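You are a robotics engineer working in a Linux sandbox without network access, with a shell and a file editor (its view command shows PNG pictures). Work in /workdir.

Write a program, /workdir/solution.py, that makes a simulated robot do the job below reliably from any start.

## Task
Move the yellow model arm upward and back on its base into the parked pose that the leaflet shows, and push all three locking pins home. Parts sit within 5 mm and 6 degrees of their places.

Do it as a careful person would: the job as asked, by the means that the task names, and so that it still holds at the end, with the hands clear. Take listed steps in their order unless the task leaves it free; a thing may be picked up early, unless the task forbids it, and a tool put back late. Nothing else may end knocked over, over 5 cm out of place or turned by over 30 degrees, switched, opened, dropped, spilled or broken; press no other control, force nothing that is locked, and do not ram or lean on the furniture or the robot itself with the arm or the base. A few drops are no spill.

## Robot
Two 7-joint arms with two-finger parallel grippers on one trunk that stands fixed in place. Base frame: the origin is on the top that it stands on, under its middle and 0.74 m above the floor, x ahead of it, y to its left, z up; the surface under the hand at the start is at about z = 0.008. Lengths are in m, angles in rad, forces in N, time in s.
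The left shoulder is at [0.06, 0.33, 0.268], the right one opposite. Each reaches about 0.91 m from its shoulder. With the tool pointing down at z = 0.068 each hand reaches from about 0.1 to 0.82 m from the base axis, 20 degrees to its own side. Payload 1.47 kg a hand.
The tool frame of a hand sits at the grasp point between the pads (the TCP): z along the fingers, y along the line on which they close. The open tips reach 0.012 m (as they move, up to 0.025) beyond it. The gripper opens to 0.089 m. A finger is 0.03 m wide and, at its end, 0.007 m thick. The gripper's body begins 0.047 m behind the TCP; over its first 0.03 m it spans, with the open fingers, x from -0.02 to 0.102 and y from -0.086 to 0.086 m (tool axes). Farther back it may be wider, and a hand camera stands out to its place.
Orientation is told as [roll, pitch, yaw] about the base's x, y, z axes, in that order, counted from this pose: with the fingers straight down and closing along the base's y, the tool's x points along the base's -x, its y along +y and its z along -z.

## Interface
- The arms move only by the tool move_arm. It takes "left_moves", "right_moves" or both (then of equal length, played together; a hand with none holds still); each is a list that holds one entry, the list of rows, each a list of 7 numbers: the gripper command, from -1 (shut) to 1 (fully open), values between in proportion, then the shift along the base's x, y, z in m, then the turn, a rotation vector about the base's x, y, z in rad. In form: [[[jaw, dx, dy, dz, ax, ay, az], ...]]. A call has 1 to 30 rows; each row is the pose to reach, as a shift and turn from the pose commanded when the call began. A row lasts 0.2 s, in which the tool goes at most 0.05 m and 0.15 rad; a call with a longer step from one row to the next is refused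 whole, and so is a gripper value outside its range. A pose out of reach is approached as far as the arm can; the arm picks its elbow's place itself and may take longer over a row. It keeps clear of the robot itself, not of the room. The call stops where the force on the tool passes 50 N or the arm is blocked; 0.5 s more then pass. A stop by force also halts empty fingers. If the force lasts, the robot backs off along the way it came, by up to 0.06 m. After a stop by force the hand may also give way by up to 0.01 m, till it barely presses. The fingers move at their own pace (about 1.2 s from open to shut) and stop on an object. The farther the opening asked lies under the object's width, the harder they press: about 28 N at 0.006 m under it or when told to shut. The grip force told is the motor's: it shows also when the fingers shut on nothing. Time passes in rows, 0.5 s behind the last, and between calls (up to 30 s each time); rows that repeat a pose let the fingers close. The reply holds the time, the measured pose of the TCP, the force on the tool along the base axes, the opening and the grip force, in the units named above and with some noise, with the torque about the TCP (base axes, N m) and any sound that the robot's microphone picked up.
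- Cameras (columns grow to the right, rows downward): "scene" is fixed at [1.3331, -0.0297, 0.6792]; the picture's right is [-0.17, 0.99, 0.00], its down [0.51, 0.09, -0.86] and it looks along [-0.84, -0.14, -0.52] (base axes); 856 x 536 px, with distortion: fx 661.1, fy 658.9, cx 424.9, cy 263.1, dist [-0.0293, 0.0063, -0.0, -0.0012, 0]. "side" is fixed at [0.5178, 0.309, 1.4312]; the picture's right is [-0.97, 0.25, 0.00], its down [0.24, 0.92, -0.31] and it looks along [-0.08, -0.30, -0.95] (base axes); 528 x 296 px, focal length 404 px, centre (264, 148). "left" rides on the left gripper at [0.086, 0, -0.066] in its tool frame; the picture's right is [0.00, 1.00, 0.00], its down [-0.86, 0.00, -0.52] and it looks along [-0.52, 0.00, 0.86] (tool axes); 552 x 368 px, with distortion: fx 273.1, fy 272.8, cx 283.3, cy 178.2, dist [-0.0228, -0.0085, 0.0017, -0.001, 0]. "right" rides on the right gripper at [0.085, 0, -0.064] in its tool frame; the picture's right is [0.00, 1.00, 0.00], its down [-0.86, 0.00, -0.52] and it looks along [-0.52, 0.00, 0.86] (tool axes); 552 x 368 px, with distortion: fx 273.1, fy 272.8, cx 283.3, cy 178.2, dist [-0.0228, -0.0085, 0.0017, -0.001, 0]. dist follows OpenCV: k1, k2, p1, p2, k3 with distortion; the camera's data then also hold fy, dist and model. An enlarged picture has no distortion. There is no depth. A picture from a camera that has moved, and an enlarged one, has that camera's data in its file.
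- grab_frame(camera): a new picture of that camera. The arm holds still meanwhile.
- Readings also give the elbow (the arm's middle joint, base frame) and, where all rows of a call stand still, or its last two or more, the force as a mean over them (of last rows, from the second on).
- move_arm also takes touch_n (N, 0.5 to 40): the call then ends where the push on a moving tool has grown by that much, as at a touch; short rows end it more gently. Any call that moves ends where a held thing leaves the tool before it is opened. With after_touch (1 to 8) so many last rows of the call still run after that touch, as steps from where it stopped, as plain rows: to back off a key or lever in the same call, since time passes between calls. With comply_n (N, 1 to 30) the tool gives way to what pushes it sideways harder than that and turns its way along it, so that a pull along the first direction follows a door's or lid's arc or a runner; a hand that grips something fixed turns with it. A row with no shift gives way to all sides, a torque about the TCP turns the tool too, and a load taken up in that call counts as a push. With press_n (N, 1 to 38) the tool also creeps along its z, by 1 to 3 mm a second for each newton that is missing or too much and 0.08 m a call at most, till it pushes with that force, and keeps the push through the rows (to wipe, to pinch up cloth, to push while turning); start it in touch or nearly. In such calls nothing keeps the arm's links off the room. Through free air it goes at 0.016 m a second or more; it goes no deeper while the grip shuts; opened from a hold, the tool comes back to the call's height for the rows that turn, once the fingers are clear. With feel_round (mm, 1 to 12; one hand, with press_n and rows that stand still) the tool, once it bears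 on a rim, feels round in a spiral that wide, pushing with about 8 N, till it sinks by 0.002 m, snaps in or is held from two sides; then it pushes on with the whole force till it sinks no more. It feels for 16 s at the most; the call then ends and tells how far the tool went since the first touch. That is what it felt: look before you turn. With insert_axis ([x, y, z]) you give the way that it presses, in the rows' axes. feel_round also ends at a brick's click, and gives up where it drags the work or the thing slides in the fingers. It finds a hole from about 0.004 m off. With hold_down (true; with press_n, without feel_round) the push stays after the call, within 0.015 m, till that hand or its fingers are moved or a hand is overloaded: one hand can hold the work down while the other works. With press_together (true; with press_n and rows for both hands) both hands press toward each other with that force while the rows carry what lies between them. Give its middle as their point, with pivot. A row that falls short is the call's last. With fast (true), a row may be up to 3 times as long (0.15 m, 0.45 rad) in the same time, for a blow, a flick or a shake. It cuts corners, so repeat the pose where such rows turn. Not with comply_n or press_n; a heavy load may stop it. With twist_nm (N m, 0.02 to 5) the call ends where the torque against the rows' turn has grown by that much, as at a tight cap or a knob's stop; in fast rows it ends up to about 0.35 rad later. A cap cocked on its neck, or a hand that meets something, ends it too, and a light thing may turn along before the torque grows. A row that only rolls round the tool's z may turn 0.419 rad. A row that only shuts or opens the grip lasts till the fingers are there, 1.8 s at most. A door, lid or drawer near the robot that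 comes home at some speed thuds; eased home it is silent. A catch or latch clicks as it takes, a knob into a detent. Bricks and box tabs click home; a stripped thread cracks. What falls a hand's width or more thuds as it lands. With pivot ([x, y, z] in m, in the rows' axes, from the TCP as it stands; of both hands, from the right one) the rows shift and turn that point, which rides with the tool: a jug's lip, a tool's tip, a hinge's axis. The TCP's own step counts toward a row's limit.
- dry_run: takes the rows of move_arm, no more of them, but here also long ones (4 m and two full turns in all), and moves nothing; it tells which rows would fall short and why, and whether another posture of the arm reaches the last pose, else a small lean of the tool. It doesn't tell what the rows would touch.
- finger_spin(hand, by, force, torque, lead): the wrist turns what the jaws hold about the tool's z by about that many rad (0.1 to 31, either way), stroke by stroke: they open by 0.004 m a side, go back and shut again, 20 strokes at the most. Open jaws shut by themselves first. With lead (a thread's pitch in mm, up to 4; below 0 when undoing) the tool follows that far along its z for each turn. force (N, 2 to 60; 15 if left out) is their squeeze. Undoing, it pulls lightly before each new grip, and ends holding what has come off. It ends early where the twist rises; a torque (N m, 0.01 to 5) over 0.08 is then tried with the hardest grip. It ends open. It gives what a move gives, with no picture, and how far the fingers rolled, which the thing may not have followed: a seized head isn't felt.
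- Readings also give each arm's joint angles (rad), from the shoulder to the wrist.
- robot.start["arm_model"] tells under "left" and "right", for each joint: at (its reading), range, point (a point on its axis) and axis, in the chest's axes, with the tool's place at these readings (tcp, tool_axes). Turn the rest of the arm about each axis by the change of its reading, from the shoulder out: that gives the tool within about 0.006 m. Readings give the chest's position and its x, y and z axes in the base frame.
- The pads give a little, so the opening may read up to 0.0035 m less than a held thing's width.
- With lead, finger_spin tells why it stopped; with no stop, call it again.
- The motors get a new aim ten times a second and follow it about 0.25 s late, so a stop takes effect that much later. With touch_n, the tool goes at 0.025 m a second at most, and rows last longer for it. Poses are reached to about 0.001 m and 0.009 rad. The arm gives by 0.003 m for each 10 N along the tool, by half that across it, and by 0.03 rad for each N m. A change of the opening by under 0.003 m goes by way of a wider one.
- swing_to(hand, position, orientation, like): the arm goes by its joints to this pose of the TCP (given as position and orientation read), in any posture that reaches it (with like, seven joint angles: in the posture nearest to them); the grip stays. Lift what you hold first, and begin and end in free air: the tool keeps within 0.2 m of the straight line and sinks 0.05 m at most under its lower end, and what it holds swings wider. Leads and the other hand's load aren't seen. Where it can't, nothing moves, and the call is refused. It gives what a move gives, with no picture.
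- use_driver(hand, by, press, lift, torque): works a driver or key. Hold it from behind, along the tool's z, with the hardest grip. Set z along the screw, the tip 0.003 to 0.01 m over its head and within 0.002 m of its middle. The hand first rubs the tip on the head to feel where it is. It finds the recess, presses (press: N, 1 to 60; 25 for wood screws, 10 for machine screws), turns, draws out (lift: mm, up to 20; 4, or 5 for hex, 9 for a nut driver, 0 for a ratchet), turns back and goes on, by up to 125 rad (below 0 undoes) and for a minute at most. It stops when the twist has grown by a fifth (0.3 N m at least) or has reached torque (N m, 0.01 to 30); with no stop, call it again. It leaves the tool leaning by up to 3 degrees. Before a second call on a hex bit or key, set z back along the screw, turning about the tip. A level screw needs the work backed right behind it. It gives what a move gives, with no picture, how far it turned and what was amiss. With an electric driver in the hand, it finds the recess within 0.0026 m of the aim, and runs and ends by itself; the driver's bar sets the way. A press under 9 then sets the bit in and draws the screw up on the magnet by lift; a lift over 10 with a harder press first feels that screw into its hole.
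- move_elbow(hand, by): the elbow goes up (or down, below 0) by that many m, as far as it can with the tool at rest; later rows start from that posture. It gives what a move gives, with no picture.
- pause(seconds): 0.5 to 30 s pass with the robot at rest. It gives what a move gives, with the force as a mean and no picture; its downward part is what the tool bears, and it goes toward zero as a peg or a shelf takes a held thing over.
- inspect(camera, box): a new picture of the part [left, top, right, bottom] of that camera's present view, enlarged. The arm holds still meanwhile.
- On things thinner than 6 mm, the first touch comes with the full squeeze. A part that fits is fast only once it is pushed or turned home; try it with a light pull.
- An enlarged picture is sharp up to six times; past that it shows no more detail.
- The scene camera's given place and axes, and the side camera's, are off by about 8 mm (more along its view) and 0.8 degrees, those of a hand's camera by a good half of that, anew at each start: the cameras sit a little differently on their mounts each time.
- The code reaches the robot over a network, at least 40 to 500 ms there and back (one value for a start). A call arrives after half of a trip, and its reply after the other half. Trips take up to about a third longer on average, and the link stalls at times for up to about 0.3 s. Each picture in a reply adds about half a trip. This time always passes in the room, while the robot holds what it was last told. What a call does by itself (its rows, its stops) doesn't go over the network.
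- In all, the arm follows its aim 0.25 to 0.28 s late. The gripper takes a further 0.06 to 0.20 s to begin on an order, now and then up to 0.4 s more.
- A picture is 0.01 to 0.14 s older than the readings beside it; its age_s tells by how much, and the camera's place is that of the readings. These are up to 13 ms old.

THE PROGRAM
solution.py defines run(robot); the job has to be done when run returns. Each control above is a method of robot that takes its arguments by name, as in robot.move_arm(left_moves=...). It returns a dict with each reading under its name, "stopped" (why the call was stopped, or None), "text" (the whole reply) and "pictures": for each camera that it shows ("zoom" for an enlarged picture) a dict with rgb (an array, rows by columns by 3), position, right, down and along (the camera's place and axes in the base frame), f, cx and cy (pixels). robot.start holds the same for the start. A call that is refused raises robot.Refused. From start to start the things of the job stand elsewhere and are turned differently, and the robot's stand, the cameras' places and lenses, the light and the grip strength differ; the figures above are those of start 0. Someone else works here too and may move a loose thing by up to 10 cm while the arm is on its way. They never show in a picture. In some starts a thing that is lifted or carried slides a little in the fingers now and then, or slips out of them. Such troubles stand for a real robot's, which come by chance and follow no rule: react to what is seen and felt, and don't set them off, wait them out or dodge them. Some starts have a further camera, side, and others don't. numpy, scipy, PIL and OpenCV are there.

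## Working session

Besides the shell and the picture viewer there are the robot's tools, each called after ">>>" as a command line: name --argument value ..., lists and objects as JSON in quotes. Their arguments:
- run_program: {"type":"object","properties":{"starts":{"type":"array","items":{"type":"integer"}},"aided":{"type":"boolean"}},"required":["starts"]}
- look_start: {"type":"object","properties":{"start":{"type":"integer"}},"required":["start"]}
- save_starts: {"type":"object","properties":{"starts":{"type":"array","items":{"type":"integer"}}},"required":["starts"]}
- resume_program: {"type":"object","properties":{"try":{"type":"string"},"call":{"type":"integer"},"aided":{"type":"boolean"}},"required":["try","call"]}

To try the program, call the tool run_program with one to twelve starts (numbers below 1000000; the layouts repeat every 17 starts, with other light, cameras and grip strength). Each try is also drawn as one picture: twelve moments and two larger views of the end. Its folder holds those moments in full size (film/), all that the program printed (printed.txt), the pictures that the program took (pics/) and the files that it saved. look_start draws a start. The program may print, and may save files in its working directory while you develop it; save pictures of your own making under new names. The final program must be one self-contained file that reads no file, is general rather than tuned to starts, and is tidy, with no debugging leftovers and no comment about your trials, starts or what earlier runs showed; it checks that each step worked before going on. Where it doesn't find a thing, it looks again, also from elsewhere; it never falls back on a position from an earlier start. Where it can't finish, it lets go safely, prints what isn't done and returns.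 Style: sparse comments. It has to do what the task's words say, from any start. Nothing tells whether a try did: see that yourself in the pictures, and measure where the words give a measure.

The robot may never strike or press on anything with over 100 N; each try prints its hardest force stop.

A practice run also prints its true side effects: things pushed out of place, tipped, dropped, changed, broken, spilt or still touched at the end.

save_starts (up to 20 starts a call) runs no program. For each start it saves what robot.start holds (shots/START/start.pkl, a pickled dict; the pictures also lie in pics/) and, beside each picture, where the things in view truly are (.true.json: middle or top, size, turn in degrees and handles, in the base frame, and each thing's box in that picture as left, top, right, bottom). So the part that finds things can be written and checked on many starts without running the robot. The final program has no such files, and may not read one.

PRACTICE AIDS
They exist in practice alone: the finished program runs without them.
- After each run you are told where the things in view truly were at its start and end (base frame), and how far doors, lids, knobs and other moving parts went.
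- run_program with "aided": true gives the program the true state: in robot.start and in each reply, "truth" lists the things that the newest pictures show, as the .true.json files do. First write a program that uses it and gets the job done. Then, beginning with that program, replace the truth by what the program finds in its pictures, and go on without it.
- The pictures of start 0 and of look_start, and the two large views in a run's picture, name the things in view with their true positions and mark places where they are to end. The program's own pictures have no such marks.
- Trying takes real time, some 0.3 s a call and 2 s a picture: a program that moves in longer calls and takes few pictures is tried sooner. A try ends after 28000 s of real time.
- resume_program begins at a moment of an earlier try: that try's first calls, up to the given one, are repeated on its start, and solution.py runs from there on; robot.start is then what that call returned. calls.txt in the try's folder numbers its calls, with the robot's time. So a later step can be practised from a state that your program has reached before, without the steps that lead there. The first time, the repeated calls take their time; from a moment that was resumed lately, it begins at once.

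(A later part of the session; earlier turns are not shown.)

```bash
cd /workdir; cat src/c_hand.py src/d_vision.py
```

```text
# ---------------------------------------------------------------- moving a hand

class Hand:
    """One arm of the robot: its readings, its moves and the planning of them."""

    def __init__(self, job, name):
        self.job, self.name = job, name
        self.arm = Arm(job.robot.start, name)
        self.aim = self.pose
        self.opening = FULL_WIDTH if self.width > 0.085 else self.width
        self.held = None

    def read(self, what):
        return np.array(self.job.state[f"{self.name}_{what}"], float)

    @property
    def pose(self):
        return pose(self.read("position"), Rotation.from_euler("xyz", self.read("orientation")).as_matrix() @ TOOL_DOWN)

    @property
    def joints(self):
        return self.read("joint angles")

    @property
    def width(self):
        return float(np.clip(self.read("width"), 0, FULL_WIDTH))

    @property
    def force(self):
        return self.read("ft_force")

    def rows(self, poses):
        jaw = 2 * self.opening / FULL_WIDTH - 1
        return {f"{self.name}_moves": [[[float(v) for v in (
            jaw, *(T[:3, 3] - self.aim[:3, 3]), *rotvec(T[:3, :3] @ self.aim[:3, :3].T))] for T in poses]]}

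    def move(self, poses, step=0.03, turn=0.12, settle=0, **options):
        """Go straight through the poses. Returns why the robot stopped early, or None."""
        todo = list(dense([self.aim, *poses], step, turn)[1:]) + [poses[-1]] * settle
        while todo:
            part, todo = todo[:30], todo[30:]
            self.job.state = self.job.robot.move_arm(**self.rows(part), **options)
            stopped = self.job.state["stopped"]
            self.aim = self.pose if stopped or "press_n" in options else part[-1]
            if stopped:
                return stopped
        return None

    def go(self, poses, **options):
        stopped = self.move(poses, **options)
        if stopped:
            raise Trouble(f"the {self.name} hand was stopped: {stopped}")
        if np.linalg.norm(self.pose[:3, 3] - self.aim[:3, 3]) > 0.012:
            self.aim = self.pose
            raise Trouble(f"the {self.name} hand fell short")

    def grip(self, width):
        if abs(width - self.opening) > 1e-4:
            self.opening = width
            self.move([self.aim], settle=1)

    def feel(self):
        """The mean force on the tool at rest."""
        self.job.state = self.job.robot.pause(seconds=0.8)
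        return self.force

    def reaches(self, poses):
        reply = self.job.robot.dry_run(**self.rows(poses))
        return not any("fall short" in key for key in reply)

    def rate(self, Q, poses, solids, berth=0.005):
        """Run from these postures through the poses: first and last postures and costs of those that can, best first."""
        paths, room = self.arm.follow(Q, dense(poses, 0.035, 0.15))
        paths, room = paths[room > 12 * berth], room[room > 12 * berth]
        if not len(paths):
            return []
        free = self.arm.link_gap(paths.reshape(-1, 7), solids).reshape(len(paths), -1).min(1)
        cost = (1.5 * (1 - free / 0.06) ** 2 + 1.5 * (1 - np.minimum(room / 0.3, 1)) ** 2
                + 0.3 * np.abs(paths[:, :, 2]).max(1) + 0.3 * (paths[:, :, 5].min(1) < 0)
                + 0.05 * np.abs(paths[:, 0] - self.joints).sum(1))
        return [(cost[i], paths[i, 0], paths[i, -1]) for i in np.argsort(cost) if free[i] > berth]

    def options(self, poses, solids):
        Q = self.arm.postures(poses[0], self.joints)
        return self.rate(Q, poses, solids) if len(Q) else []

    def can_follow(self, poses, solids):
        return bool(self.rate(self.joints[None], [self.aim, *poses], solids, 0))

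    def joint_route(self, goal, solids):
        """Corners of a free way in joint space, by two trees that grow toward each other."""
        def margins(Q):
            return np.c_[self.arm.link_gap(Q, solids),
                         tool_gap(self.arm.forward(Q)[0], self.width, solids + [self.arm.column])]

        ends = np.array([self.joints, goal])
        tight = np.minimum(margins(ends) - 0.003, 0.02)

        def free(a, b):
            Q = np.linspace(a, b, int(np.abs(b - a).max() / 0.05) + 2)
            away = np.abs(Q[:, None] - ends).max(2)
            need = np.minimum((tight + 0.04 * away[..., None]).min(1), 0.02)
            return all((margins(Q[i::4]) >= need[i::4]).all() for i in (2, 0, 1, 3) if i < len(Q))

        if free(*ends):
            return ends
        rng = np.random.default_rng(1)
        weights = np.array([2, 2, 1.5, 1.5, 1, 1, 0.5])
        trees = [[[ends[0]]], [[ends[1]]]]
        for i in range(1200):
            share = rng.uniform()
            target = ends[0] * share + ends[1] * (1 - share) + rng.normal(size=7) * (0.3 + i / 800)
            target = np.clip(target, self.arm.limits[:, 0] + 0.1, self.arm.limits[:, 1] - 0.1)
            grown = []
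            for tree in trees[::1 if i % 2 else -1]:
                branch = min(tree, key=lambda b: np.linalg.norm((b[-1] - target) * weights))
                if not grown:
                    target = branch[-1] + (target - branch[-1]) / max(1, np.abs(target - branch[-1]).max() / 0.7)
                if not free(branch[-1], target):
                    break
                tree.append(branch + [target])
                grown.append(tree)
            if len(grown) == 2:
                corners, route = trees[0][-1] + trees[1][-1][-2::-1], [ends[0]]
                while len(corners) > 1:
                    skip = next(k for k in range(len(corners) - 1, 0, -1) if k == 1 or free(corners[0], corners[k]))
                    corners = corners[skip:]
                    route.append(corners[0])
                return route
        raise Trouble(f"the {self.name} arm finds no free way")

    def swing(self, goal, solids):
        """Go to a posture by the joints, in short legs so that the arm keeps to the planned way."""
        if np.abs(goal - self.joints).max() < 0.03:
            return
        route = self.joint_route(goal, solids)
        for a, b in zip(route, route[1:]):
            legs = int(np.abs((b - a) * [2, 2, 1.5, 1.5, 1, 1, 0.7]).max() / 0.9) + 1
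            for q in np.linspace(a, b, legs + 1)[1:]:
                T = self.arm.forward(q[None])[0][0]
                with warnings.catch_warnings():
                    warnings.simplefilter("ignore")
                    angles = Rotation.from_matrix(T[:3, :3] @ TOOL_DOWN).as_euler("xyz")
                try:
                    self.job.state = self.job.robot.swing_to(
                        hand=self.name, position=T[:3, 3].tolist(), orientation=angles.tolist(), like=q.tolist())
                except self.job.robot.Refused as refusal:
                    raise Trouble(f"the {self.name} arm would not swing: {refusal}")
                self.aim = self.pose
                if self.job.state["stopped"]:
                    raise Trouble(f"the {self.name} arm was stopped: {self.job.state['stopped']}")


# ---------------------------------------------------------------- seeing

CAMERAS = ("scene", "side", "left", "right")


def yellowness(rgb):
    r, g, b = np.moveaxis(rgb, -1, 0)
    return (np.minimum(r, 1.25 * g) - b - np.maximum(g - 1.05 * r, 0) * 2) / (np.maximum(r, g) + 10)


def redness(rgb):
    r, g, b = np.moveaxis(rgb, -1, 0)
    return (r - np.maximum(g, b) - np.maximum(g - b, 0)) / (r + 12)


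def sample(image, uv):
    flat = uv.reshape(-1, uv.shape[-2], 2).astype(np.float32)
    values = cv2.remap(image, flat, None, cv2.INTER_LINEAR, borderMode=cv2.BORDER_REPLICATE)
    return values.reshape(uv.shape[:-1] + image.shape[2:])


class View:
    """A picture with its camera, and the parts of the robot that may hide things in it."""

    def __init__(self, picture, camera, screens=()):
        self.camera, self.screens = camera, list(screens)
        self.rgb = picture["rgb"].astype(np.float32)
        self.size = np.array(self.rgb.shape[1::-1])
        turn = np.column_stack([picture[k] for k in ("right", "down", "along")])
        self.frame = self.told = pose(picture["position"], rot(rotvec(turn)))
        self.focal = np.array([picture["f"], picture.get("fy", picture["f"])], float)
        self.centre = np.array([picture["cx"], picture["cy"]], float)
        self.dist = np.array(picture.get("dist", np.zeros(5)), float)

    def correct(self, error):
        self.frame = self.told @ pose(error[:3], rot(error[3:]))
        return self

    @property
    def eye(self):
        return self.frame[:3, 3]

    def scale(self, point):
        """Pixels a metre at a point."""
        return self.focal[0] / max((point - self.eye) @ self.frame[:3, 2], 0.02)

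    def project(self, points):
        q = (points - self.eye) @ self.frame[:3, :3]
        x, y = np.moveaxis(q[..., :2] / np.maximum(q[..., 2:], 1e-3), -1, 0)
        k1, k2, p1, p2 = self.dist[:4]
        r = np.minimum(x * x + y * y, 2.5)
        gain = 1 + k1 * r + k2 * r * r
        bent = np.stack([x * gain + 2 * p1 * x * y + p2 * (r + 2 * x * x),
                         y * gain + 2 * p2 * x * y + p1 * (r + 2 * y * y)], -1)
        return bent * self.focal + self.centre

    def rays(self, uv):
        flat = ((np.asarray(uv, float) - self.centre) / self.focal).reshape(-1, 1, 2)
        straight = cv2.undistortPoints(flat, np.eye(3), self.dist)[:, 0]
        return unit(np.c_[straight, np.ones(len(straight))] @ self.frame[:3, :3].T)

    def inside(self, uv, border=0):
        return ((uv >= border) & (uv <= self.size - 1 - border)).all(-1)


def outline_marks(view, solids, spacing):
    """Points on the visible outlines: solid, place, pixel, outward normal, and the colours on both sides."""
    found = []
    for i, solid in enumerate(solids):
        q = (solid.corners - view.eye) @ view.frame[:3, :3]
        if q[:, 2].min() < 0.02:
            continue
        flat = q[:, :2] / q[:, 2:] * view.focal
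        a = ConvexHull(flat).vertices
        b = np.roll(a, -1)
        run = np.r_[0, np.cumsum(np.linalg.norm(flat[b] - flat[a], axis=1))]
        at = np.arange(min(spacing, run[-1]) / 2, run[-1], spacing)
        j = np.searchsorted(run, at) - 1
        edge = solid.corners[b[j]] - solid.corners[a[j]]
        points = solid.corners[a[j]] + edge * ((at - run[j]) / np.diff(run)[j])[:, None]
        uv = view.project(points)
        along = unit(view.project(points + edge * 1e-3) - uv)
        found.append(np.c_[np.full(len(at), i), points, uv, along[:, 1], -along[:, 0]])
    marks = np.vstack(found + [np.zeros((0, 8))])
    marks = marks[view.inside(marks[:, 4:6], 4)]
    index, uv, normal = marks[:, 0].astype(int), marks[:, 4:6], marks[:, 6:8]
    world = solids + view.screens
    colours = np.array([s.colour for s in world] + ["G"])
    steps = np.array([-0.06, -0.3, 0.3, 0.6])[:, None, None] * spacing
    hits = first_hit(world, view.eye, view.rays(uv + normal * steps)).reshape(4, -1) if len(uv) else np.zeros((4, 0), int)
    own, inner, outer, beyond = colours[hits]
    keep = (hits[0] == index) & (inner == own) & (outer != own) & (beyond == outer)
    return index[keep], marks[keep, 1:4], uv[keep], normal[keep], own[keep], outer[keep]


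def edge_offsets(view, uv, normal, inner, outer, reach):
    """How far along each normal the picture shows the expected edge, and whether it shows one."""
    t = np.arange(-np.ceil(reach) - 2, np.ceil(reach) + 2.01, 0.5)
    profile = gaussian_filter1d(sample(view.rgb, uv[:, None] + t[:, None] * normal[:, None]), 1.4, axis=1)
    change = np.linalg.norm(np.gradient(profile, axis=1), axis=2)
    strength = change / (profile.mean(2) + 15) * 0.6
    for colour, feature in (("K", -np.log(profile.mean(2) + 15)),
                            ("Y", 2 * np.clip(yellowness(profile), 0.15, 0.8)),
                            ("R", 2 * np.clip(redness(profile), 0.1, 0.7))):
        sign = ((outer == colour) * 1.0 - (inner == colour))[:, None]
        strength = np.where(sign != 0, sign * np.gradient(feature, axis=1), strength)
    strength[:, np.abs(t) > reach] = 0
    rows = np.arange(len(uv))
    j = (strength * np.exp(-0.5 * (t / reach) ** 2)).argmax(1)
    seen = strength[rows, j] > 0.03
    j = np.where(np.abs(np.arange(len(t)) - j[:, None]) <= 2, change, 0).argmax(1).clip(1, len(t) - 2)
    a, b, c = change[rows, j - 1], change[rows, j], change[rows, j + 1]
    return t[j] + 0.5 * np.clip(0.5 * (a - c) / np.minimum(a - 2 * b + c, -1e-6), -1, 1), seen


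class Fit:
    """Parameters of jointed parts, fitted so that their outlines lie on the edges in some views."""

    def __init__(self, parts, arrange, mean, cov, views, reaches, grain, start=None):
        root = np.linalg.cholesky(cov)
        links = np.array([link for link, _ in parts])
        self.x = np.array(mean if start is None else start, float)
        self.cov, self.names, self.good = cov, np.array([]), np.array([], bool)
        for reach in reaches:
            frames = np.array(arrange(self.x))
            solids = [solid.at(frames[link]) for link, solid in parts]
            data, names, shown = [], [], []
            for view in views:
                pixel = max(1.0, grain * view.scale(frames[0][:3, 3]))
                index, points, uv, normal, inner, outer = outline_marks(view, solids, 5 * pixel)
                if len(index):
                    offset, seen = edge_offsets(view, uv, normal, inner, outer, reach * pixel)
                    local = inv(frames)[links[index]] @ np.c_[points, np.ones(len(index))][..., None]
                    data.append((view, links[index], local, uv + offset[:, None] * normal, normal / pixel))
                    names += [solids[i].name for i in index]
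                    shown += list(seen)
            if not data:
                return

            def misses(x):
                at = np.array(arrange(x))
                return np.concatenate([((v.project((at[k] @ p)[:, :3, 0]) - edge) * n).sum(1) for v, k, p, edge, n in data])

            miss = misses(self.x)
            J = np.column_stack([(misses(self.x + column * 1e-3) - miss) * 1e3 for column in root.T])
            drift, step = np.linalg.solve(root, self.x - mean), np.zeros(len(mean))
            for _ in range(8):
                weight = np.array(shown) / (1 + ((miss + J @ step) / (0.2 * reach)) ** 2) / 4
                information = J.T @ (J * weight[:, None]) + np.eye(len(mean))
                step = np.linalg.solve(information, -J.T @ (weight * miss) - drift)
            self.x = self.x + root @ step
            self.cov = root @ inv(information) @ root.T
            self.names, self.good = np.array(names), np.array(shown) & (np.abs(miss + J @ step) < 1)
        arrange(self.x)

    def support(self, *names):
        """The share of these parts' outline that the pictures bear out."""
        chosen = np.isin(self.names, names)
        return self.good[chosen].sum() / (chosen.sum() + 4)


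def search_model(views):
    """Rough places (x, y, z, yaw) at which the model's colours agree with the pictures, best first."""
    frames = link_frames(np.r_[0, 0, 0, 0, WORKING])
    yellow = np.vstack([place(frames[1], np.c_[circle(0, 0, 0.036, 6), np.full(6, 0.066)]),
                        place(frames[1], np.insert(circle(0, 0.128, 0.034, 5), 1, -0.014, axis=1)),
                        place(frames[2], np.outer([0.04, 0.07, 0.1, 0.13], EZ) + [0.017, 0.012, 0]),
                        place(frames[2], np.outer([0.04, 0.07, 0.1, 0.13], EZ) + [-0.017, 0.012, 0]),
                        place(frames[3], np.insert(circle(0, 0, 0.034, 6), 1, -0.014, axis=1)),
                        place(frames[3], np.outer(np.linspace(0.05, 0.12, 6), EZ) - 0.014 * EY)])
    dark = np.vstack([np.c_[circle(0, 0, 0.075, 10), np.full(10, 0.025)], place(frames[4], [[0, 0.012, 0.03]] * 2)])
    points = np.vstack([yellow, dark])
    maps = []
    for view in views:
        blur = 0.005 * view.focal[0] / np.linalg.norm(view.eye - [0.4, 0, 0.1])
        is_yellow = (yellowness(view.rgb) > 0.45) * 1.0
        is_dark = np.maximum(view.rgb.max(2) < 0.5 * np.median(view.rgb), 0.6 * is_yellow)
        maps.append([cv2.GaussianBlur(np.float32(m), (0, 0), blur) for m in (is_yellow, is_dark)])

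    def score(places):
        world = points @ rot(np.outer(places[:, 2], EZ)).transpose(0, 2, 1) + np.c_[places[:, :2], 0 * places[:, 0]][:, None]
        total = 0
        for view, (is_yellow, is_dark) in zip(views, maps):
            uv = view.project(world)
            shown = np.hstack([sample(is_yellow, uv[:, :len(yellow)]), sample(is_dark, uv[:, len(yellow):])])
            total = total + (shown * view.inside(uv)).mean(1) * (1 if view.camera == "scene" else 0.4)
        return total

    grid = np.mgrid[0.1:0.8:0.015, -0.55:0.5:0.015, 0:2 * np.pi:12 * DEG].reshape(3, -1).T
    scores = np.concatenate([score(part) for part in np.array_split(grid, 40)])
    for _ in range(25):
        best = grid[scores.argmax()]
        scores[(np.abs(grid[:, :2] - best[:2]).max(1) < 0.02) & (np.cos(grid[:, 2] - best[2]) > 0.95)] = 0
        yield np.r_[best[:2], 0, best[2]]


class Scene:
    """What is known of the model (place and joints) and of the errors of the cameras' mounts."""

    @classmethod
    def locate(cls, views):
        for where in search_model(views):
            scene = cls(where)
            fit = scene.fit(views, (16, 12, 10, 8, 6, 4, 3, 2, 2))
            if min(fit.support("upper"), fit.support("elbow", "fore"), fit.support("block", "flange")) > 0.6:
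                scene.accept(fit)
                return scene
        return None

    def __init__(self, where):
        self.x = np.r_[where, WORKING, np.zeros(24)]
        fixed, riding = [0.008, 0.008, 0.012] + [0.012] * 3, [0.005, 0.005, 0.007] + [0.007] * 3
        self.cov = np.diag(np.r_[0.03, 0.03, 0.002, 0.2, [2 * DEG] * 4, fixed, fixed, riding, riding] ** 2)

    @property
    def joints(self):
        return self.x[4:8]

    @property
    def frames(self):
        return link_frames(self.x)

    def correct(self, view, x=None):
        first = 8 + 6 * CAMERAS.index(view.camera)
        return view.correct((self.x if x is None else x)[first:first + 6])

    def expect(self, joint, angle):
        """A joint was moved, which may have shifted the others a little."""
        self.x[4 + joint] = angle
        self.cov[4:8, 4:8] += np.diag((np.array([3, 1.5, 1.5, 2]) * DEG) ** 2)
        self.cov[4 + joint, 4 + joint] += (5 * DEG) ** 2

    def fit(self, views, reaches, start=None):
        def arrange(x):
            for view in views:
                self.correct(view, x)
            return link_frames(x)

        return Fit(MODEL, arrange, self.x, self.cov, views, reaches, 0.5 * MM, start)

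    def accept(self, fit):
        self.x, self.cov = fit.x, fit.cov + np.diag(np.r_[[1e-4] * 4, [1e-3] * 4, [1e-4] * 24] ** 2)


def red_heads(view):
    """Where red blobs of a pin head's size lie, taken to be on the table unless their size says otherwise."""
    mask = cv2.morphologyEx(np.uint8(redness(cv2.blur(view.rgb, (2, 2))) > 0.33), cv2.MORPH_CLOSE, np.ones((3, 3)))
    cv2.drawContours(mask, cv2.findContours(mask, cv2.RETR_EXTERNAL, cv2.CHAIN_APPROX_SIMPLE)[0], -1, 1, -1)
    depth = cv2.distanceTransform(mask, cv2.DIST_L2, cv2.DIST_MASK_PRECISE)
    pixels = np.argwhere(mask)[:, ::-1]
    inset = depth[mask > 0]
    heads = []
    while len(pixels) and inset.max() > 1.9:
        radius, away = inset.max(), np.linalg.norm(pixels - pixels[inset.argmax()], axis=1)
        ray = view.rays(pixels[(away < 1.4 * radius) & (inset > 0.45 * radius)].mean(0))[0]
        keep = away > 1.7 * radius + 2
        pixels, inset = pixels[keep], inset[keep]
        if ray[2] < -0.15:
            head = view.eye + ray * (HEAD_R - view.eye[2]) / ray[2]
            size = radius / view.scale(head) / HEAD_R
            if 0.55 < size < 1.5:
                heads.append(view.eye + (head - view.eye) / size if size > 1.08 and radius > 25 else head)
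    return heads


def pin_pose(head, direction):
    """A pin's frame, with x as nearly downward as it can be."""
    return pose(head, axes(direction, -EZ) if abs(direction[2]) < 0.99 else square_to(direction))


def fit_pin(view, starts, spread):
    """The pin pose that best fits the view from one of the starts, and how well. Spread: x, y, z, roll, pitch."""
    def nudged(start, x):
        return start @ pose(x[:3], rot(np.r_[x[3:], 0]))

    def attempt(start, reaches, x=None):
        return Fit([(0, s) for s in PIN], lambda x: [nudged(start, x)], np.zeros(5), np.diag(np.square(spread)),
                   [view], reaches, 0.17 * MM, x)

    def worth(fit):
        return (fit.support("head") + fit.support("shaft")) / 2

    fits = [(attempt(start, (14, 9, 6, 4)), start, penalty) for start, penalty in starts]
    fit, start, _ = max(fits, key=lambda f: worth(f[0]) - f[2])
    fit = attempt(start, (4, 3, 2), fit.x)
    return nudged(start, fit.x), worth(fit)


def loose_pin(view, head):
    """The pose of the pin whose head shows about there, or None."""
    heads = [h for h in red_heads(view) if np.linalg.norm(cross(unit(head - view.eye), h - view.eye)) < 0.02]
    if not heads:
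        return None
    head = min(heads, key=lambda h: np.linalg.norm(cross(unit(head - view.eye), h - view.eye)))
    smooth = cv2.GaussianBlur(view.rgb, (0, 0), 0.25 * MM * view.scale(head))
    along, across = np.arange(20, 50) * MM, np.arange(-6, 6.1, 0.5) * MM
    azimuth = np.arange(0, 360, 2) * DEG

    def starts(rise, count, penalty):
        ways = np.c_[np.cos(azimuth) * np.cos(rise), np.sin(azimuth) * np.cos(rise), np.full(len(azimuth), np.sin(rise))]
        sides = unit(cross(ways, head - view.eye))
        strips = head + ways[:, None, None] * along[:, None, None] + sides[:, None, None] * across[:, None]
        profiles = sample(smooth, view.project(strips)).reshape(len(ways), 3, 10, -1, 3).mean(2)
        steps = np.abs(np.diff(profiles, axis=2)).sum(3)
        streak = np.minimum(steps[..., :12].sum(2), steps[..., 12:].sum(2)).min(1)
        found = []
        for _ in range(count):
            best = ways[streak.argmax()]
            streak[np.cos(azimuth - azimuth[streak.argmax()]) > 0.97] = 0
            found.append((pin_pose(head, best), penalty))
        return found

    lying = starts(0, 3, 0) + starts(-20 * DEG, 1, 0.04) + starts(12 * DEG, 1, 0.04)
    pin, worth = fit_pin(view, lying, (0.003, 0.004, 0.004, 0.15, 0.08))
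    if worth < 0.6:
        steep = starts(40 * DEG, 2, 0) + starts(-45 * DEG, 2, 0) + [(pin_pose(head + 0.002 * EZ, EZ), 0)]
        other = fit_pin(view, steep, (0.006, 0.006, 0.006, 0.15, 0.15))
        pin, worth = other if other[1] > worth + 0.1 else (pin, worth)
    return pin_pose(pin[:3, 3], pin[:3, 2]) if worth > 0.4 else None


def held_pin(view, tool, grasp):
    """The pin's pose in the tool frame, which the pads keep in their middle plane; None if it isn't seen."""
    spread = (0.002, 0.001, 0.004, 0.012, 0.1)
    pin, worth = fit_pin(view, [(tool @ grasp, 0)], spread)
    if worth < 0.7:
        starts = [(tool @ grasp @ pose((0, 0, slide), rot(pitch * DEG * EY)), 0)
                  for slide in np.arange(-12, 13, 4) * MM for pitch in (-30, -15, 0, 15, 30)]
        other = fit_pin(view, starts, np.multiply(spread, (2, 1, 1, 1, 1)))
        pin, worth = other if other[1] > worth else (pin, worth)
    pin = inv(tool) @ pin
    flat = np.array([1, 0, 1])
    return pose(pin[:3, 3] * flat, axes(pin[:3, 2] * flat, grasp[:3, 0])) if worth > 0.45 else None


def seated_depth(view, hole):
    """How deep a pin's tip is in a hole, from where its head shows; None if no head shows on the hole's line."""
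    red = redness(view.rgb) > 0.33
    best = (0.6, None)
    for depth in np.arange(0.008, SHAFT + 0.0021, 0.001):
        outline = cv2.convexHull(np.int32(view.project(place(hole, PIN[0].corners + (depth - PIN_TIP) * EZ))))
        head = cv2.fillConvexPoly(np.zeros(red.shape, np.uint8), outline, 1) > 0
        if head.any() and red[head].mean() > best[0]:
            best = (red[head].mean(), depth)
    return best[1]


def find_rack(view, scene):
    return None
```

```bash
cd /workdir; cat src/e_plan.py; cat dev/mk.sh dev/z_dev.py
```

```text
# ---------------------------------------------------------------- planning the hands' work

HOVER, LIFT = 0.08, 0.06
SHUT_TIP = fingertip(0)
PALM_OPENING = 0.051


class Push:
    """One way for a hand to work a joint of the model: a contact that rides on a link."""

    # Link, fingertip's place on it, way off the contact, turn of the fingers, and how far to overdrive.
    CONTACTS = {
        (UPPER, 1): (2, (0.0388, 0.004, 0.115), EX, EZ, 3 * DEG),
        (FORE, -1): (3, (-0.0302, -0.022, 0.1), -EX, EZ, 1.7 * DEG),
        (WRIST, 1): (4, (0, 0.004, 0.033), 0 * EX, EZ, 0.5 * DEG),
        (TURRET, -1): (4, (0, 0.024, 0.033), EY, EX, 0.3 * DEG),
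        (TURRET, 1): (2, (0, 0.028, 0.17), EY, EZ, 1.5 * DEG)}

    def __init__(self, state, joint, flip, lean):
        self.state, self.joint = state[:8].copy(), joint
        way = 1 if PARKED[joint] > state[4 + joint] else -1
        way = way if (joint, way) in self.CONTACTS else -way
        self.link, tip, self.off, x, over = self.CONTACTS[joint, way]
        self.opening = PALM_OPENING if joint == WRIST else 0
        turn = axes(-EY, x * flip) @ rot(lean * EY)
        self.contact = pose(tip + EY * PAD_HALF * abs(np.sin(lean)) - turn[:, 2] * SHUT_TIP, turn)
        first, last = state[4 + joint], PARKED[joint] + way * over
        self.angles = np.linspace(first, last, int(abs(last - first) / (4 * DEG)) + 2)

    def at(self, angle, off=0.0, out=0.0):
        self.state[4 + self.joint] = angle
        return link_frames(self.state)[self.link] @ moved(self.contact, self.off * off + EY * out)

    @property
    def approach(self):
        return [self.at(self.angles[0], 0.006, out) for out in (0.08, 0)]

    @property
    def sweep(self):
        return [self.at(angle) for angle in self.angles]

    @property
    def retreat(self):
        return [self.at(PARKED[self.joint], 0.006, out) for out in (0, 0.14)]

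    def fits(self):
        for angle in np.linspace(self.angles[0], PARKED[self.joint], 5):
            poses = [self.at(angle, 0.004, out) for out in (0, 0.015, 0.04)]
            if tool_gap(poses, self.opening, model_solids(self.state)).min() < 0.001:
                return False
        return True


class Grasp:
    """A way to hold a pin: its pose in the tool frame, and the hand's roll about it from straight above."""

    def __init__(self, tilt, side=1, roll=0, along=0.0, play=0.007, cost=0.0):
        """Tilt leans the hand back along the pin; side 1 has the tip under the hand's camera."""
        self.roll, self.cost = roll * DEG, cost
        self.width = 2 * (HEAD_R if along < 0.02 else SHAFT_R)
        self.opening = self.width + 2 * play
        flip = -1 if tilt < 0 else 1
        t, side = abs(tilt) * DEG, side * flip
        way, down = np.array([side * np.cos(t), 0, np.sin(t)]), np.array([-side * np.sin(t), 0, np.cos(t)])
        bite = 0.0072 if abs(roll) > 30 else 0.0072 - (self.opening / 2 + 0.007) * abs(np.sin(self.roll))
        length = min(2 * PAD_HALF / np.cos(t), bite / max(np.sin(t) * np.cos(t), 1e-6))
        middle = np.array([-side * PAD_HALF, 0, fingertip(self.width)]) - down * bite + way * (length / 2 - bite * np.tan(t))
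        self.pin = pose(middle - flip * way * along, axes(flip * way, down))

    def tool(self, pin):
        return pin @ pose(R=rot(self.roll * EZ)) @ inv(self.pin)


def inserting_grasps():
    grasps = [Grasp(tilt, 1, roll, along, play, cost + abs(roll) * 0.05 + abs(along) * 80 + (0.007 - play) * 100)
              for tilt, cost in ((25, 0), (15, 0.05), (35, 0.3), (5, 0.15))
              for roll, along, play in ((0, 0, 0.007), (0, 0, 0.004), (0, -0.005, 0.004), (8, 0, 0.004), (-8, 0, 0.004))]
    return sorted(grasps, key=lambda g: g.cost)


def shifting_grasps():
    grasps = [Grasp(tilt, side, roll, along, play, abs(tilt) * 0.015 + abs(roll) * 0.05 + abs(along) * 30 + (0.007 - play) * 100)
              for tilt in (0, 20, 35, -20, -35) for side in (1, -1) for along in (0, 0.007, -0.007, 0.014, 0.031, 0.042)
              for roll, play in ((0, 0.007), (0, 0.003), (10, 0.003), (-10, 0.003))]
    return sorted(grasps, key=lambda g: g.cost)


def standing_grasps():
    return [Grasp(tilt, side, roll, along, 0.007) for tilt in (-45, -55, 45) for along in (0.005, 0)
            for side in (1, -1) for roll in range(45, 360, 54)]


INSERTING, SHIFTING, STANDING = inserting_grasps(), shifting_grasps(), standing_grasps()


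def pick_poses(tool):
    return [tool @ pose(-HOVER * EZ), tool, moved(tool, LIFT * EZ)]


def carry_routes(start, end, held, model):
    """Ways to carry a pin between two tool poses, low ones first; the hand may turn either way round."""
    a, b = (start @ held)[:3, 3], (end @ held)[:3, 3]
    turn = end[:3, :3] @ start[:3, :3].T
    quaternion = Rotation.from_matrix(turn).as_quat()
    yaw = (2 * np.arctan2(quaternion[2], quaternion[3]) + np.pi) % (2 * np.pi) - np.pi
    lean = rotvec(rot(-yaw * EZ) @ turn)
    beside = place(model, (-0.2, 0.1, 0))[:2]
    for yaw in (yaw, yaw - 2 * np.pi * np.sign(yaw))[:1 + (abs(yaw) > 0.9)]:
        routes = []
        for via, height in ((None, 0), ((a + b)[:2] / 2, 0.13), (beside, 0.09), (beside, 0.15)):
            corners = np.array([a, b] if via is None else [a, np.r_[via, height], b])
            run = np.r_[0, np.cumsum(np.linalg.norm(np.diff(corners, axis=0), axis=1) + 1e-4)]
            for early in (1, 0.6):
                route = []
                for share in np.unique(np.r_[np.linspace(0, 1, 11), run / run[-1]].round(4)):
                    done = min(1, share / early)
                    R = rot(done * yaw * EZ) @ rot(share * lean) @ start[:3, :3]
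                    route.append(pose([np.interp(share * run[-1], run, c) for c in corners.T] - R @ held[:3, 3], R))
                routes.append(route)
        yield routes


def best_carry(hand, postures, start, end, after, held, solids, model):
    """The cheapest carry from these postures at the start: cost, index of the posture, poses. None if there is none."""
    found = []
    for routes in carry_routes(start, end, held, model):
        for extra, route in enumerate(routes):
            if tool_gap(dense(route, 0.025, 0.2), 2 * HEAD_R, solids + [hand.arm.column], held, 0.012).min() < 0.01:
                continue
            for cost, first, _ in hand.rate(postures, route + after, solids)[:1]:
                turning = sum(np.linalg.norm(rotvec(B[:3, :3] @ A[:3, :3].T)) for A, B in zip(route, route[1:]))
                found.append((cost + 0.05 * extra + 0.1 * turning, np.abs(postures - first).sum(1).argmin(), route))
            break
    return min(found, key=lambda f: f[0], default=None)


class Insertion:
    """Tool poses for putting a held pin into a hole, with the hand at some angle round it."""

    def __init__(self, hole, angle, held):
        self.hole, self.angle, self.held = hole, angle, held
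        corners = np.array([[x, 0, fingertip(2 * HEAD_R)] for x in (PAD_HALF, -PAD_HALF)])
        self.lead = place(inv(held), corners)[:, 2].max() - HEAD_HALF
        self.depth = SHAFT - max(self.lead, 0) - 0.007

    def at(self, depth, aside=(0, 0)):
        return self.hole @ pose(R=rot(self.angle * EZ)) @ pose((*aside, depth - PIN_TIP)) @ inv(self.held)

    def reached(self, tool):
        return place(inv(self.hole) @ tool @ self.held, PIN_TIP * EZ)[2]

    def pusher(self):
        """The same for the shut fingers' leading edge on the back of the head."""
        edge = max(([x, 0, SHUT_TIP] for x in (PAD_HALF, -PAD_HALF)), key=lambda p: p @ self.held[:3, 2])
        turn = self.held[:3, :3]
        return Insertion(self.hole, self.angle, pose(edge + turn @ (-0.002, 0, HEAD_HALF), turn))

    def gap(self, solids):
        push = self.pusher()
        return min(tool_gap([self.at(d) for d in (self.depth, 0.01, -0.01, -0.04)], 0.028, solids).min(),
                   tool_gap([push.at(d) for d in (SHAFT + 0.002, 0.02)], 0, solids).min())


#!/bin/bash
cd /workdir/src; cat a_base.py b_things.py c_hand.py d_vision.py e_plan.py f_job.py > ../dev/sol.py
if [ "$1" = final ]; then cp ../dev/sol.py ../solution.py; else cat ../dev/sol.py ../dev/z_dev.py > ../solution.py; fi


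import pickle, time, traceback, zlib
np.set_printoptions(precision=1, suppress=True, linewidth=200)
class Rec:
    def __init__(s, r): s.r=r; s.start=r.start; s.Refused=r.Refused; s.log=[]; s.truth=None; s.n=0
    def __getattr__(s, k):
        f=getattr(s.r,k)
        def g(**kw):
            out=f(**kw); s.n+=1
            if k in('inspect','grab_frame'): s.truth=out.get('truth')
            if k=='dry_run' and any('fall short' in x for x in out): print('   DRY',out['text'][:600])
            if k in('move_arm','swing_to') and (out['stopped'] and 'as was asked' not in out['stopped'] or 'ound' in out['text']): print('   #',s.n,out['stopped'],[l for l in out['text'].split('\n') if 'ound' in l])
            return out
        return g
def trace(cls,name,after=None):
    f=getattr(cls,name)
    def g(self,*a,**k):
        t=time.process_time(); ok='FAIL'
        try:
            r=f(self,*a,**k); ok=''; return r
        finally:
            j=JOB[0]
            try: txt=after(self,a,r) if after and not ok else ''
            except Exception as e: txt=repr(e)
            print(f"[{j.robot.n} {j.state['time_s']:.0f}s cpu{time.process_time()-t:.1f}] {name}",*[getattr(x,'name',x) for x in a if isinstance(x,(int,Hand))],ok,txt)
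    setattr(cls,name,g)
JOB=[None]
def tj(j):
    d={t['name'][6:]:t['now'] for t in j.robot.truth or [] if 'now' in t}; return [d.get(n) for n in JOINT_NAMES]
def pinerr(j,P):
    c=place(P,.022*EZ); T=[t for t in j.robot.truth or [] if t['name']=='locking pin']
    if not T: return ''
    t=min(T,key=lambda t:np.linalg.norm(t['centre']-c)); return f"err {(c-t['centre'])*1000} tilt {np.arccos(abs(P[2,2]))/DEG:.1f}/{t['tilt']} yaw {(np.arctan2(P[1,2],P[0,2])/DEG-90-t['yaw']+90)%180-90:.1f}"
def mp(j,P): Q=inv(j.model)@P; return f"{Q[:3,3]*1000} h{np.arctan2(Q[1,2],Q[0,2])/DEG:.0f} r{np.arcsin(Q[2,2])/DEG:.0f}"
_look=Job.look
def look(self,camera,points=None,margin=0.):
    v=_look(self,camera,points,margin)
    import sys
    self.robot.log.append(dict(tag=sys._getframe(1).f_code.co_name,cam=camera,n=self.robot.n,pic=dict(rgb=v.rgb.astype('u1'),position=v.told[:3,3],right=v.told[:3,0],down=v.told[:3,1],along=v.told[:3,2],f=v.focal[0],fy=v.focal[1],cx=v.centre[0],cy=v.centre[1],dist=v.dist),box=None,
        x=None if self.scene is None else self.scene.x.copy(),truth=self.robot.truth,points=points,hands={h.name:(h.pose,h.joints,h.width,h.held) for h in self.hands}))
    return v
Job.look=look
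_hp=held_pin
def held_pin(view,tool,grasp):
    r=_hp(view,tool,grasp)
    if r is not None: D=inv(grasp)@r; print('   held: shift',D[:3,3]*1000,'pitch %.1f'%(rotvec(D[:3,:3])[1]/DEG),pinerr(JOB[0],tool@r))
    return r
_fp=fit_pin
def fit_pin(*a):
    r=_fp(*a); print('   fit_pin worth %.2f'%r[1]); return r
_mv=Hand.move
def mv(self,poses,**k):
    r=_mv(self,poses,**k)
    if 'touch_n' in k: print('   guarded',k['touch_n'],'STOP' if r else 'ok','short %.1f'%(np.linalg.norm(self.pose[:3,3]-poses[-1][:3,3])*1000),'F',self.force)
    return r
Hand.move=mv
trace(Job,'find_model',lambda j,a,r:f"{j.scene.x[:3]*1000} {j.scene.x[3:8]/DEG} sd {np.sqrt(np.diag(j.scene.cov))[:3]*1e4} left {j.scene.x[20:26]*1000}")
trace(Job,'measure_joints',lambda j,a,r:f"{j.scene.joints/DEG} {tj(j)} {j.scene.x[:3]*1000}")
trace(Job,'measure_pin',lambda j,a,r:'None' if r is None else mp(j,r)+' '+pinerr(j,r))
trace(Job,'plan_insertion',lambda j,a,r:'None' if r is None else f"cost {r[0]:.2f} tilt {np.arcsin(r[1].pin[2,2])/DEG:.0f} roll {r[1].roll/DEG:.0f} open {r[1].opening:.3f} psi {r[3].angle/DEG:.0f}")
trace(Job,'insert',lambda j,a,r:f"depth {j.entered[a[0]].depth*1000:.1f}")
trace(Job,'pick',lambda j,a,r:f"{r} w {a[0].width}")
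trace(Job,'scan',lambda j,a,r:f"pins {len(j.pins)} rack {None if j.rack is None else (inv(j.model)@j.rack)[:2,3]*1000}")
for n in('work_joint','push_home','push_again','shift_pin','lay_down','check_result','calibrate'): trace(Job,n)
_sd=seated_depth
def seated_depth(*a):
    r=_sd(*a); print('   seated',r); return r
_init=Job.__init__
def init(self,robot): JOB[0]=self; _init(self,robot)
Job.__init__=init
_run=run
def run(robot):
    rec=Rec(robot)
    try: _run(rec)
    except Exception: traceback.print_exc(); print(traceback.format_exc())
    finally: open('log.pkl','wb').write(pickle.dumps(rec.log))
```

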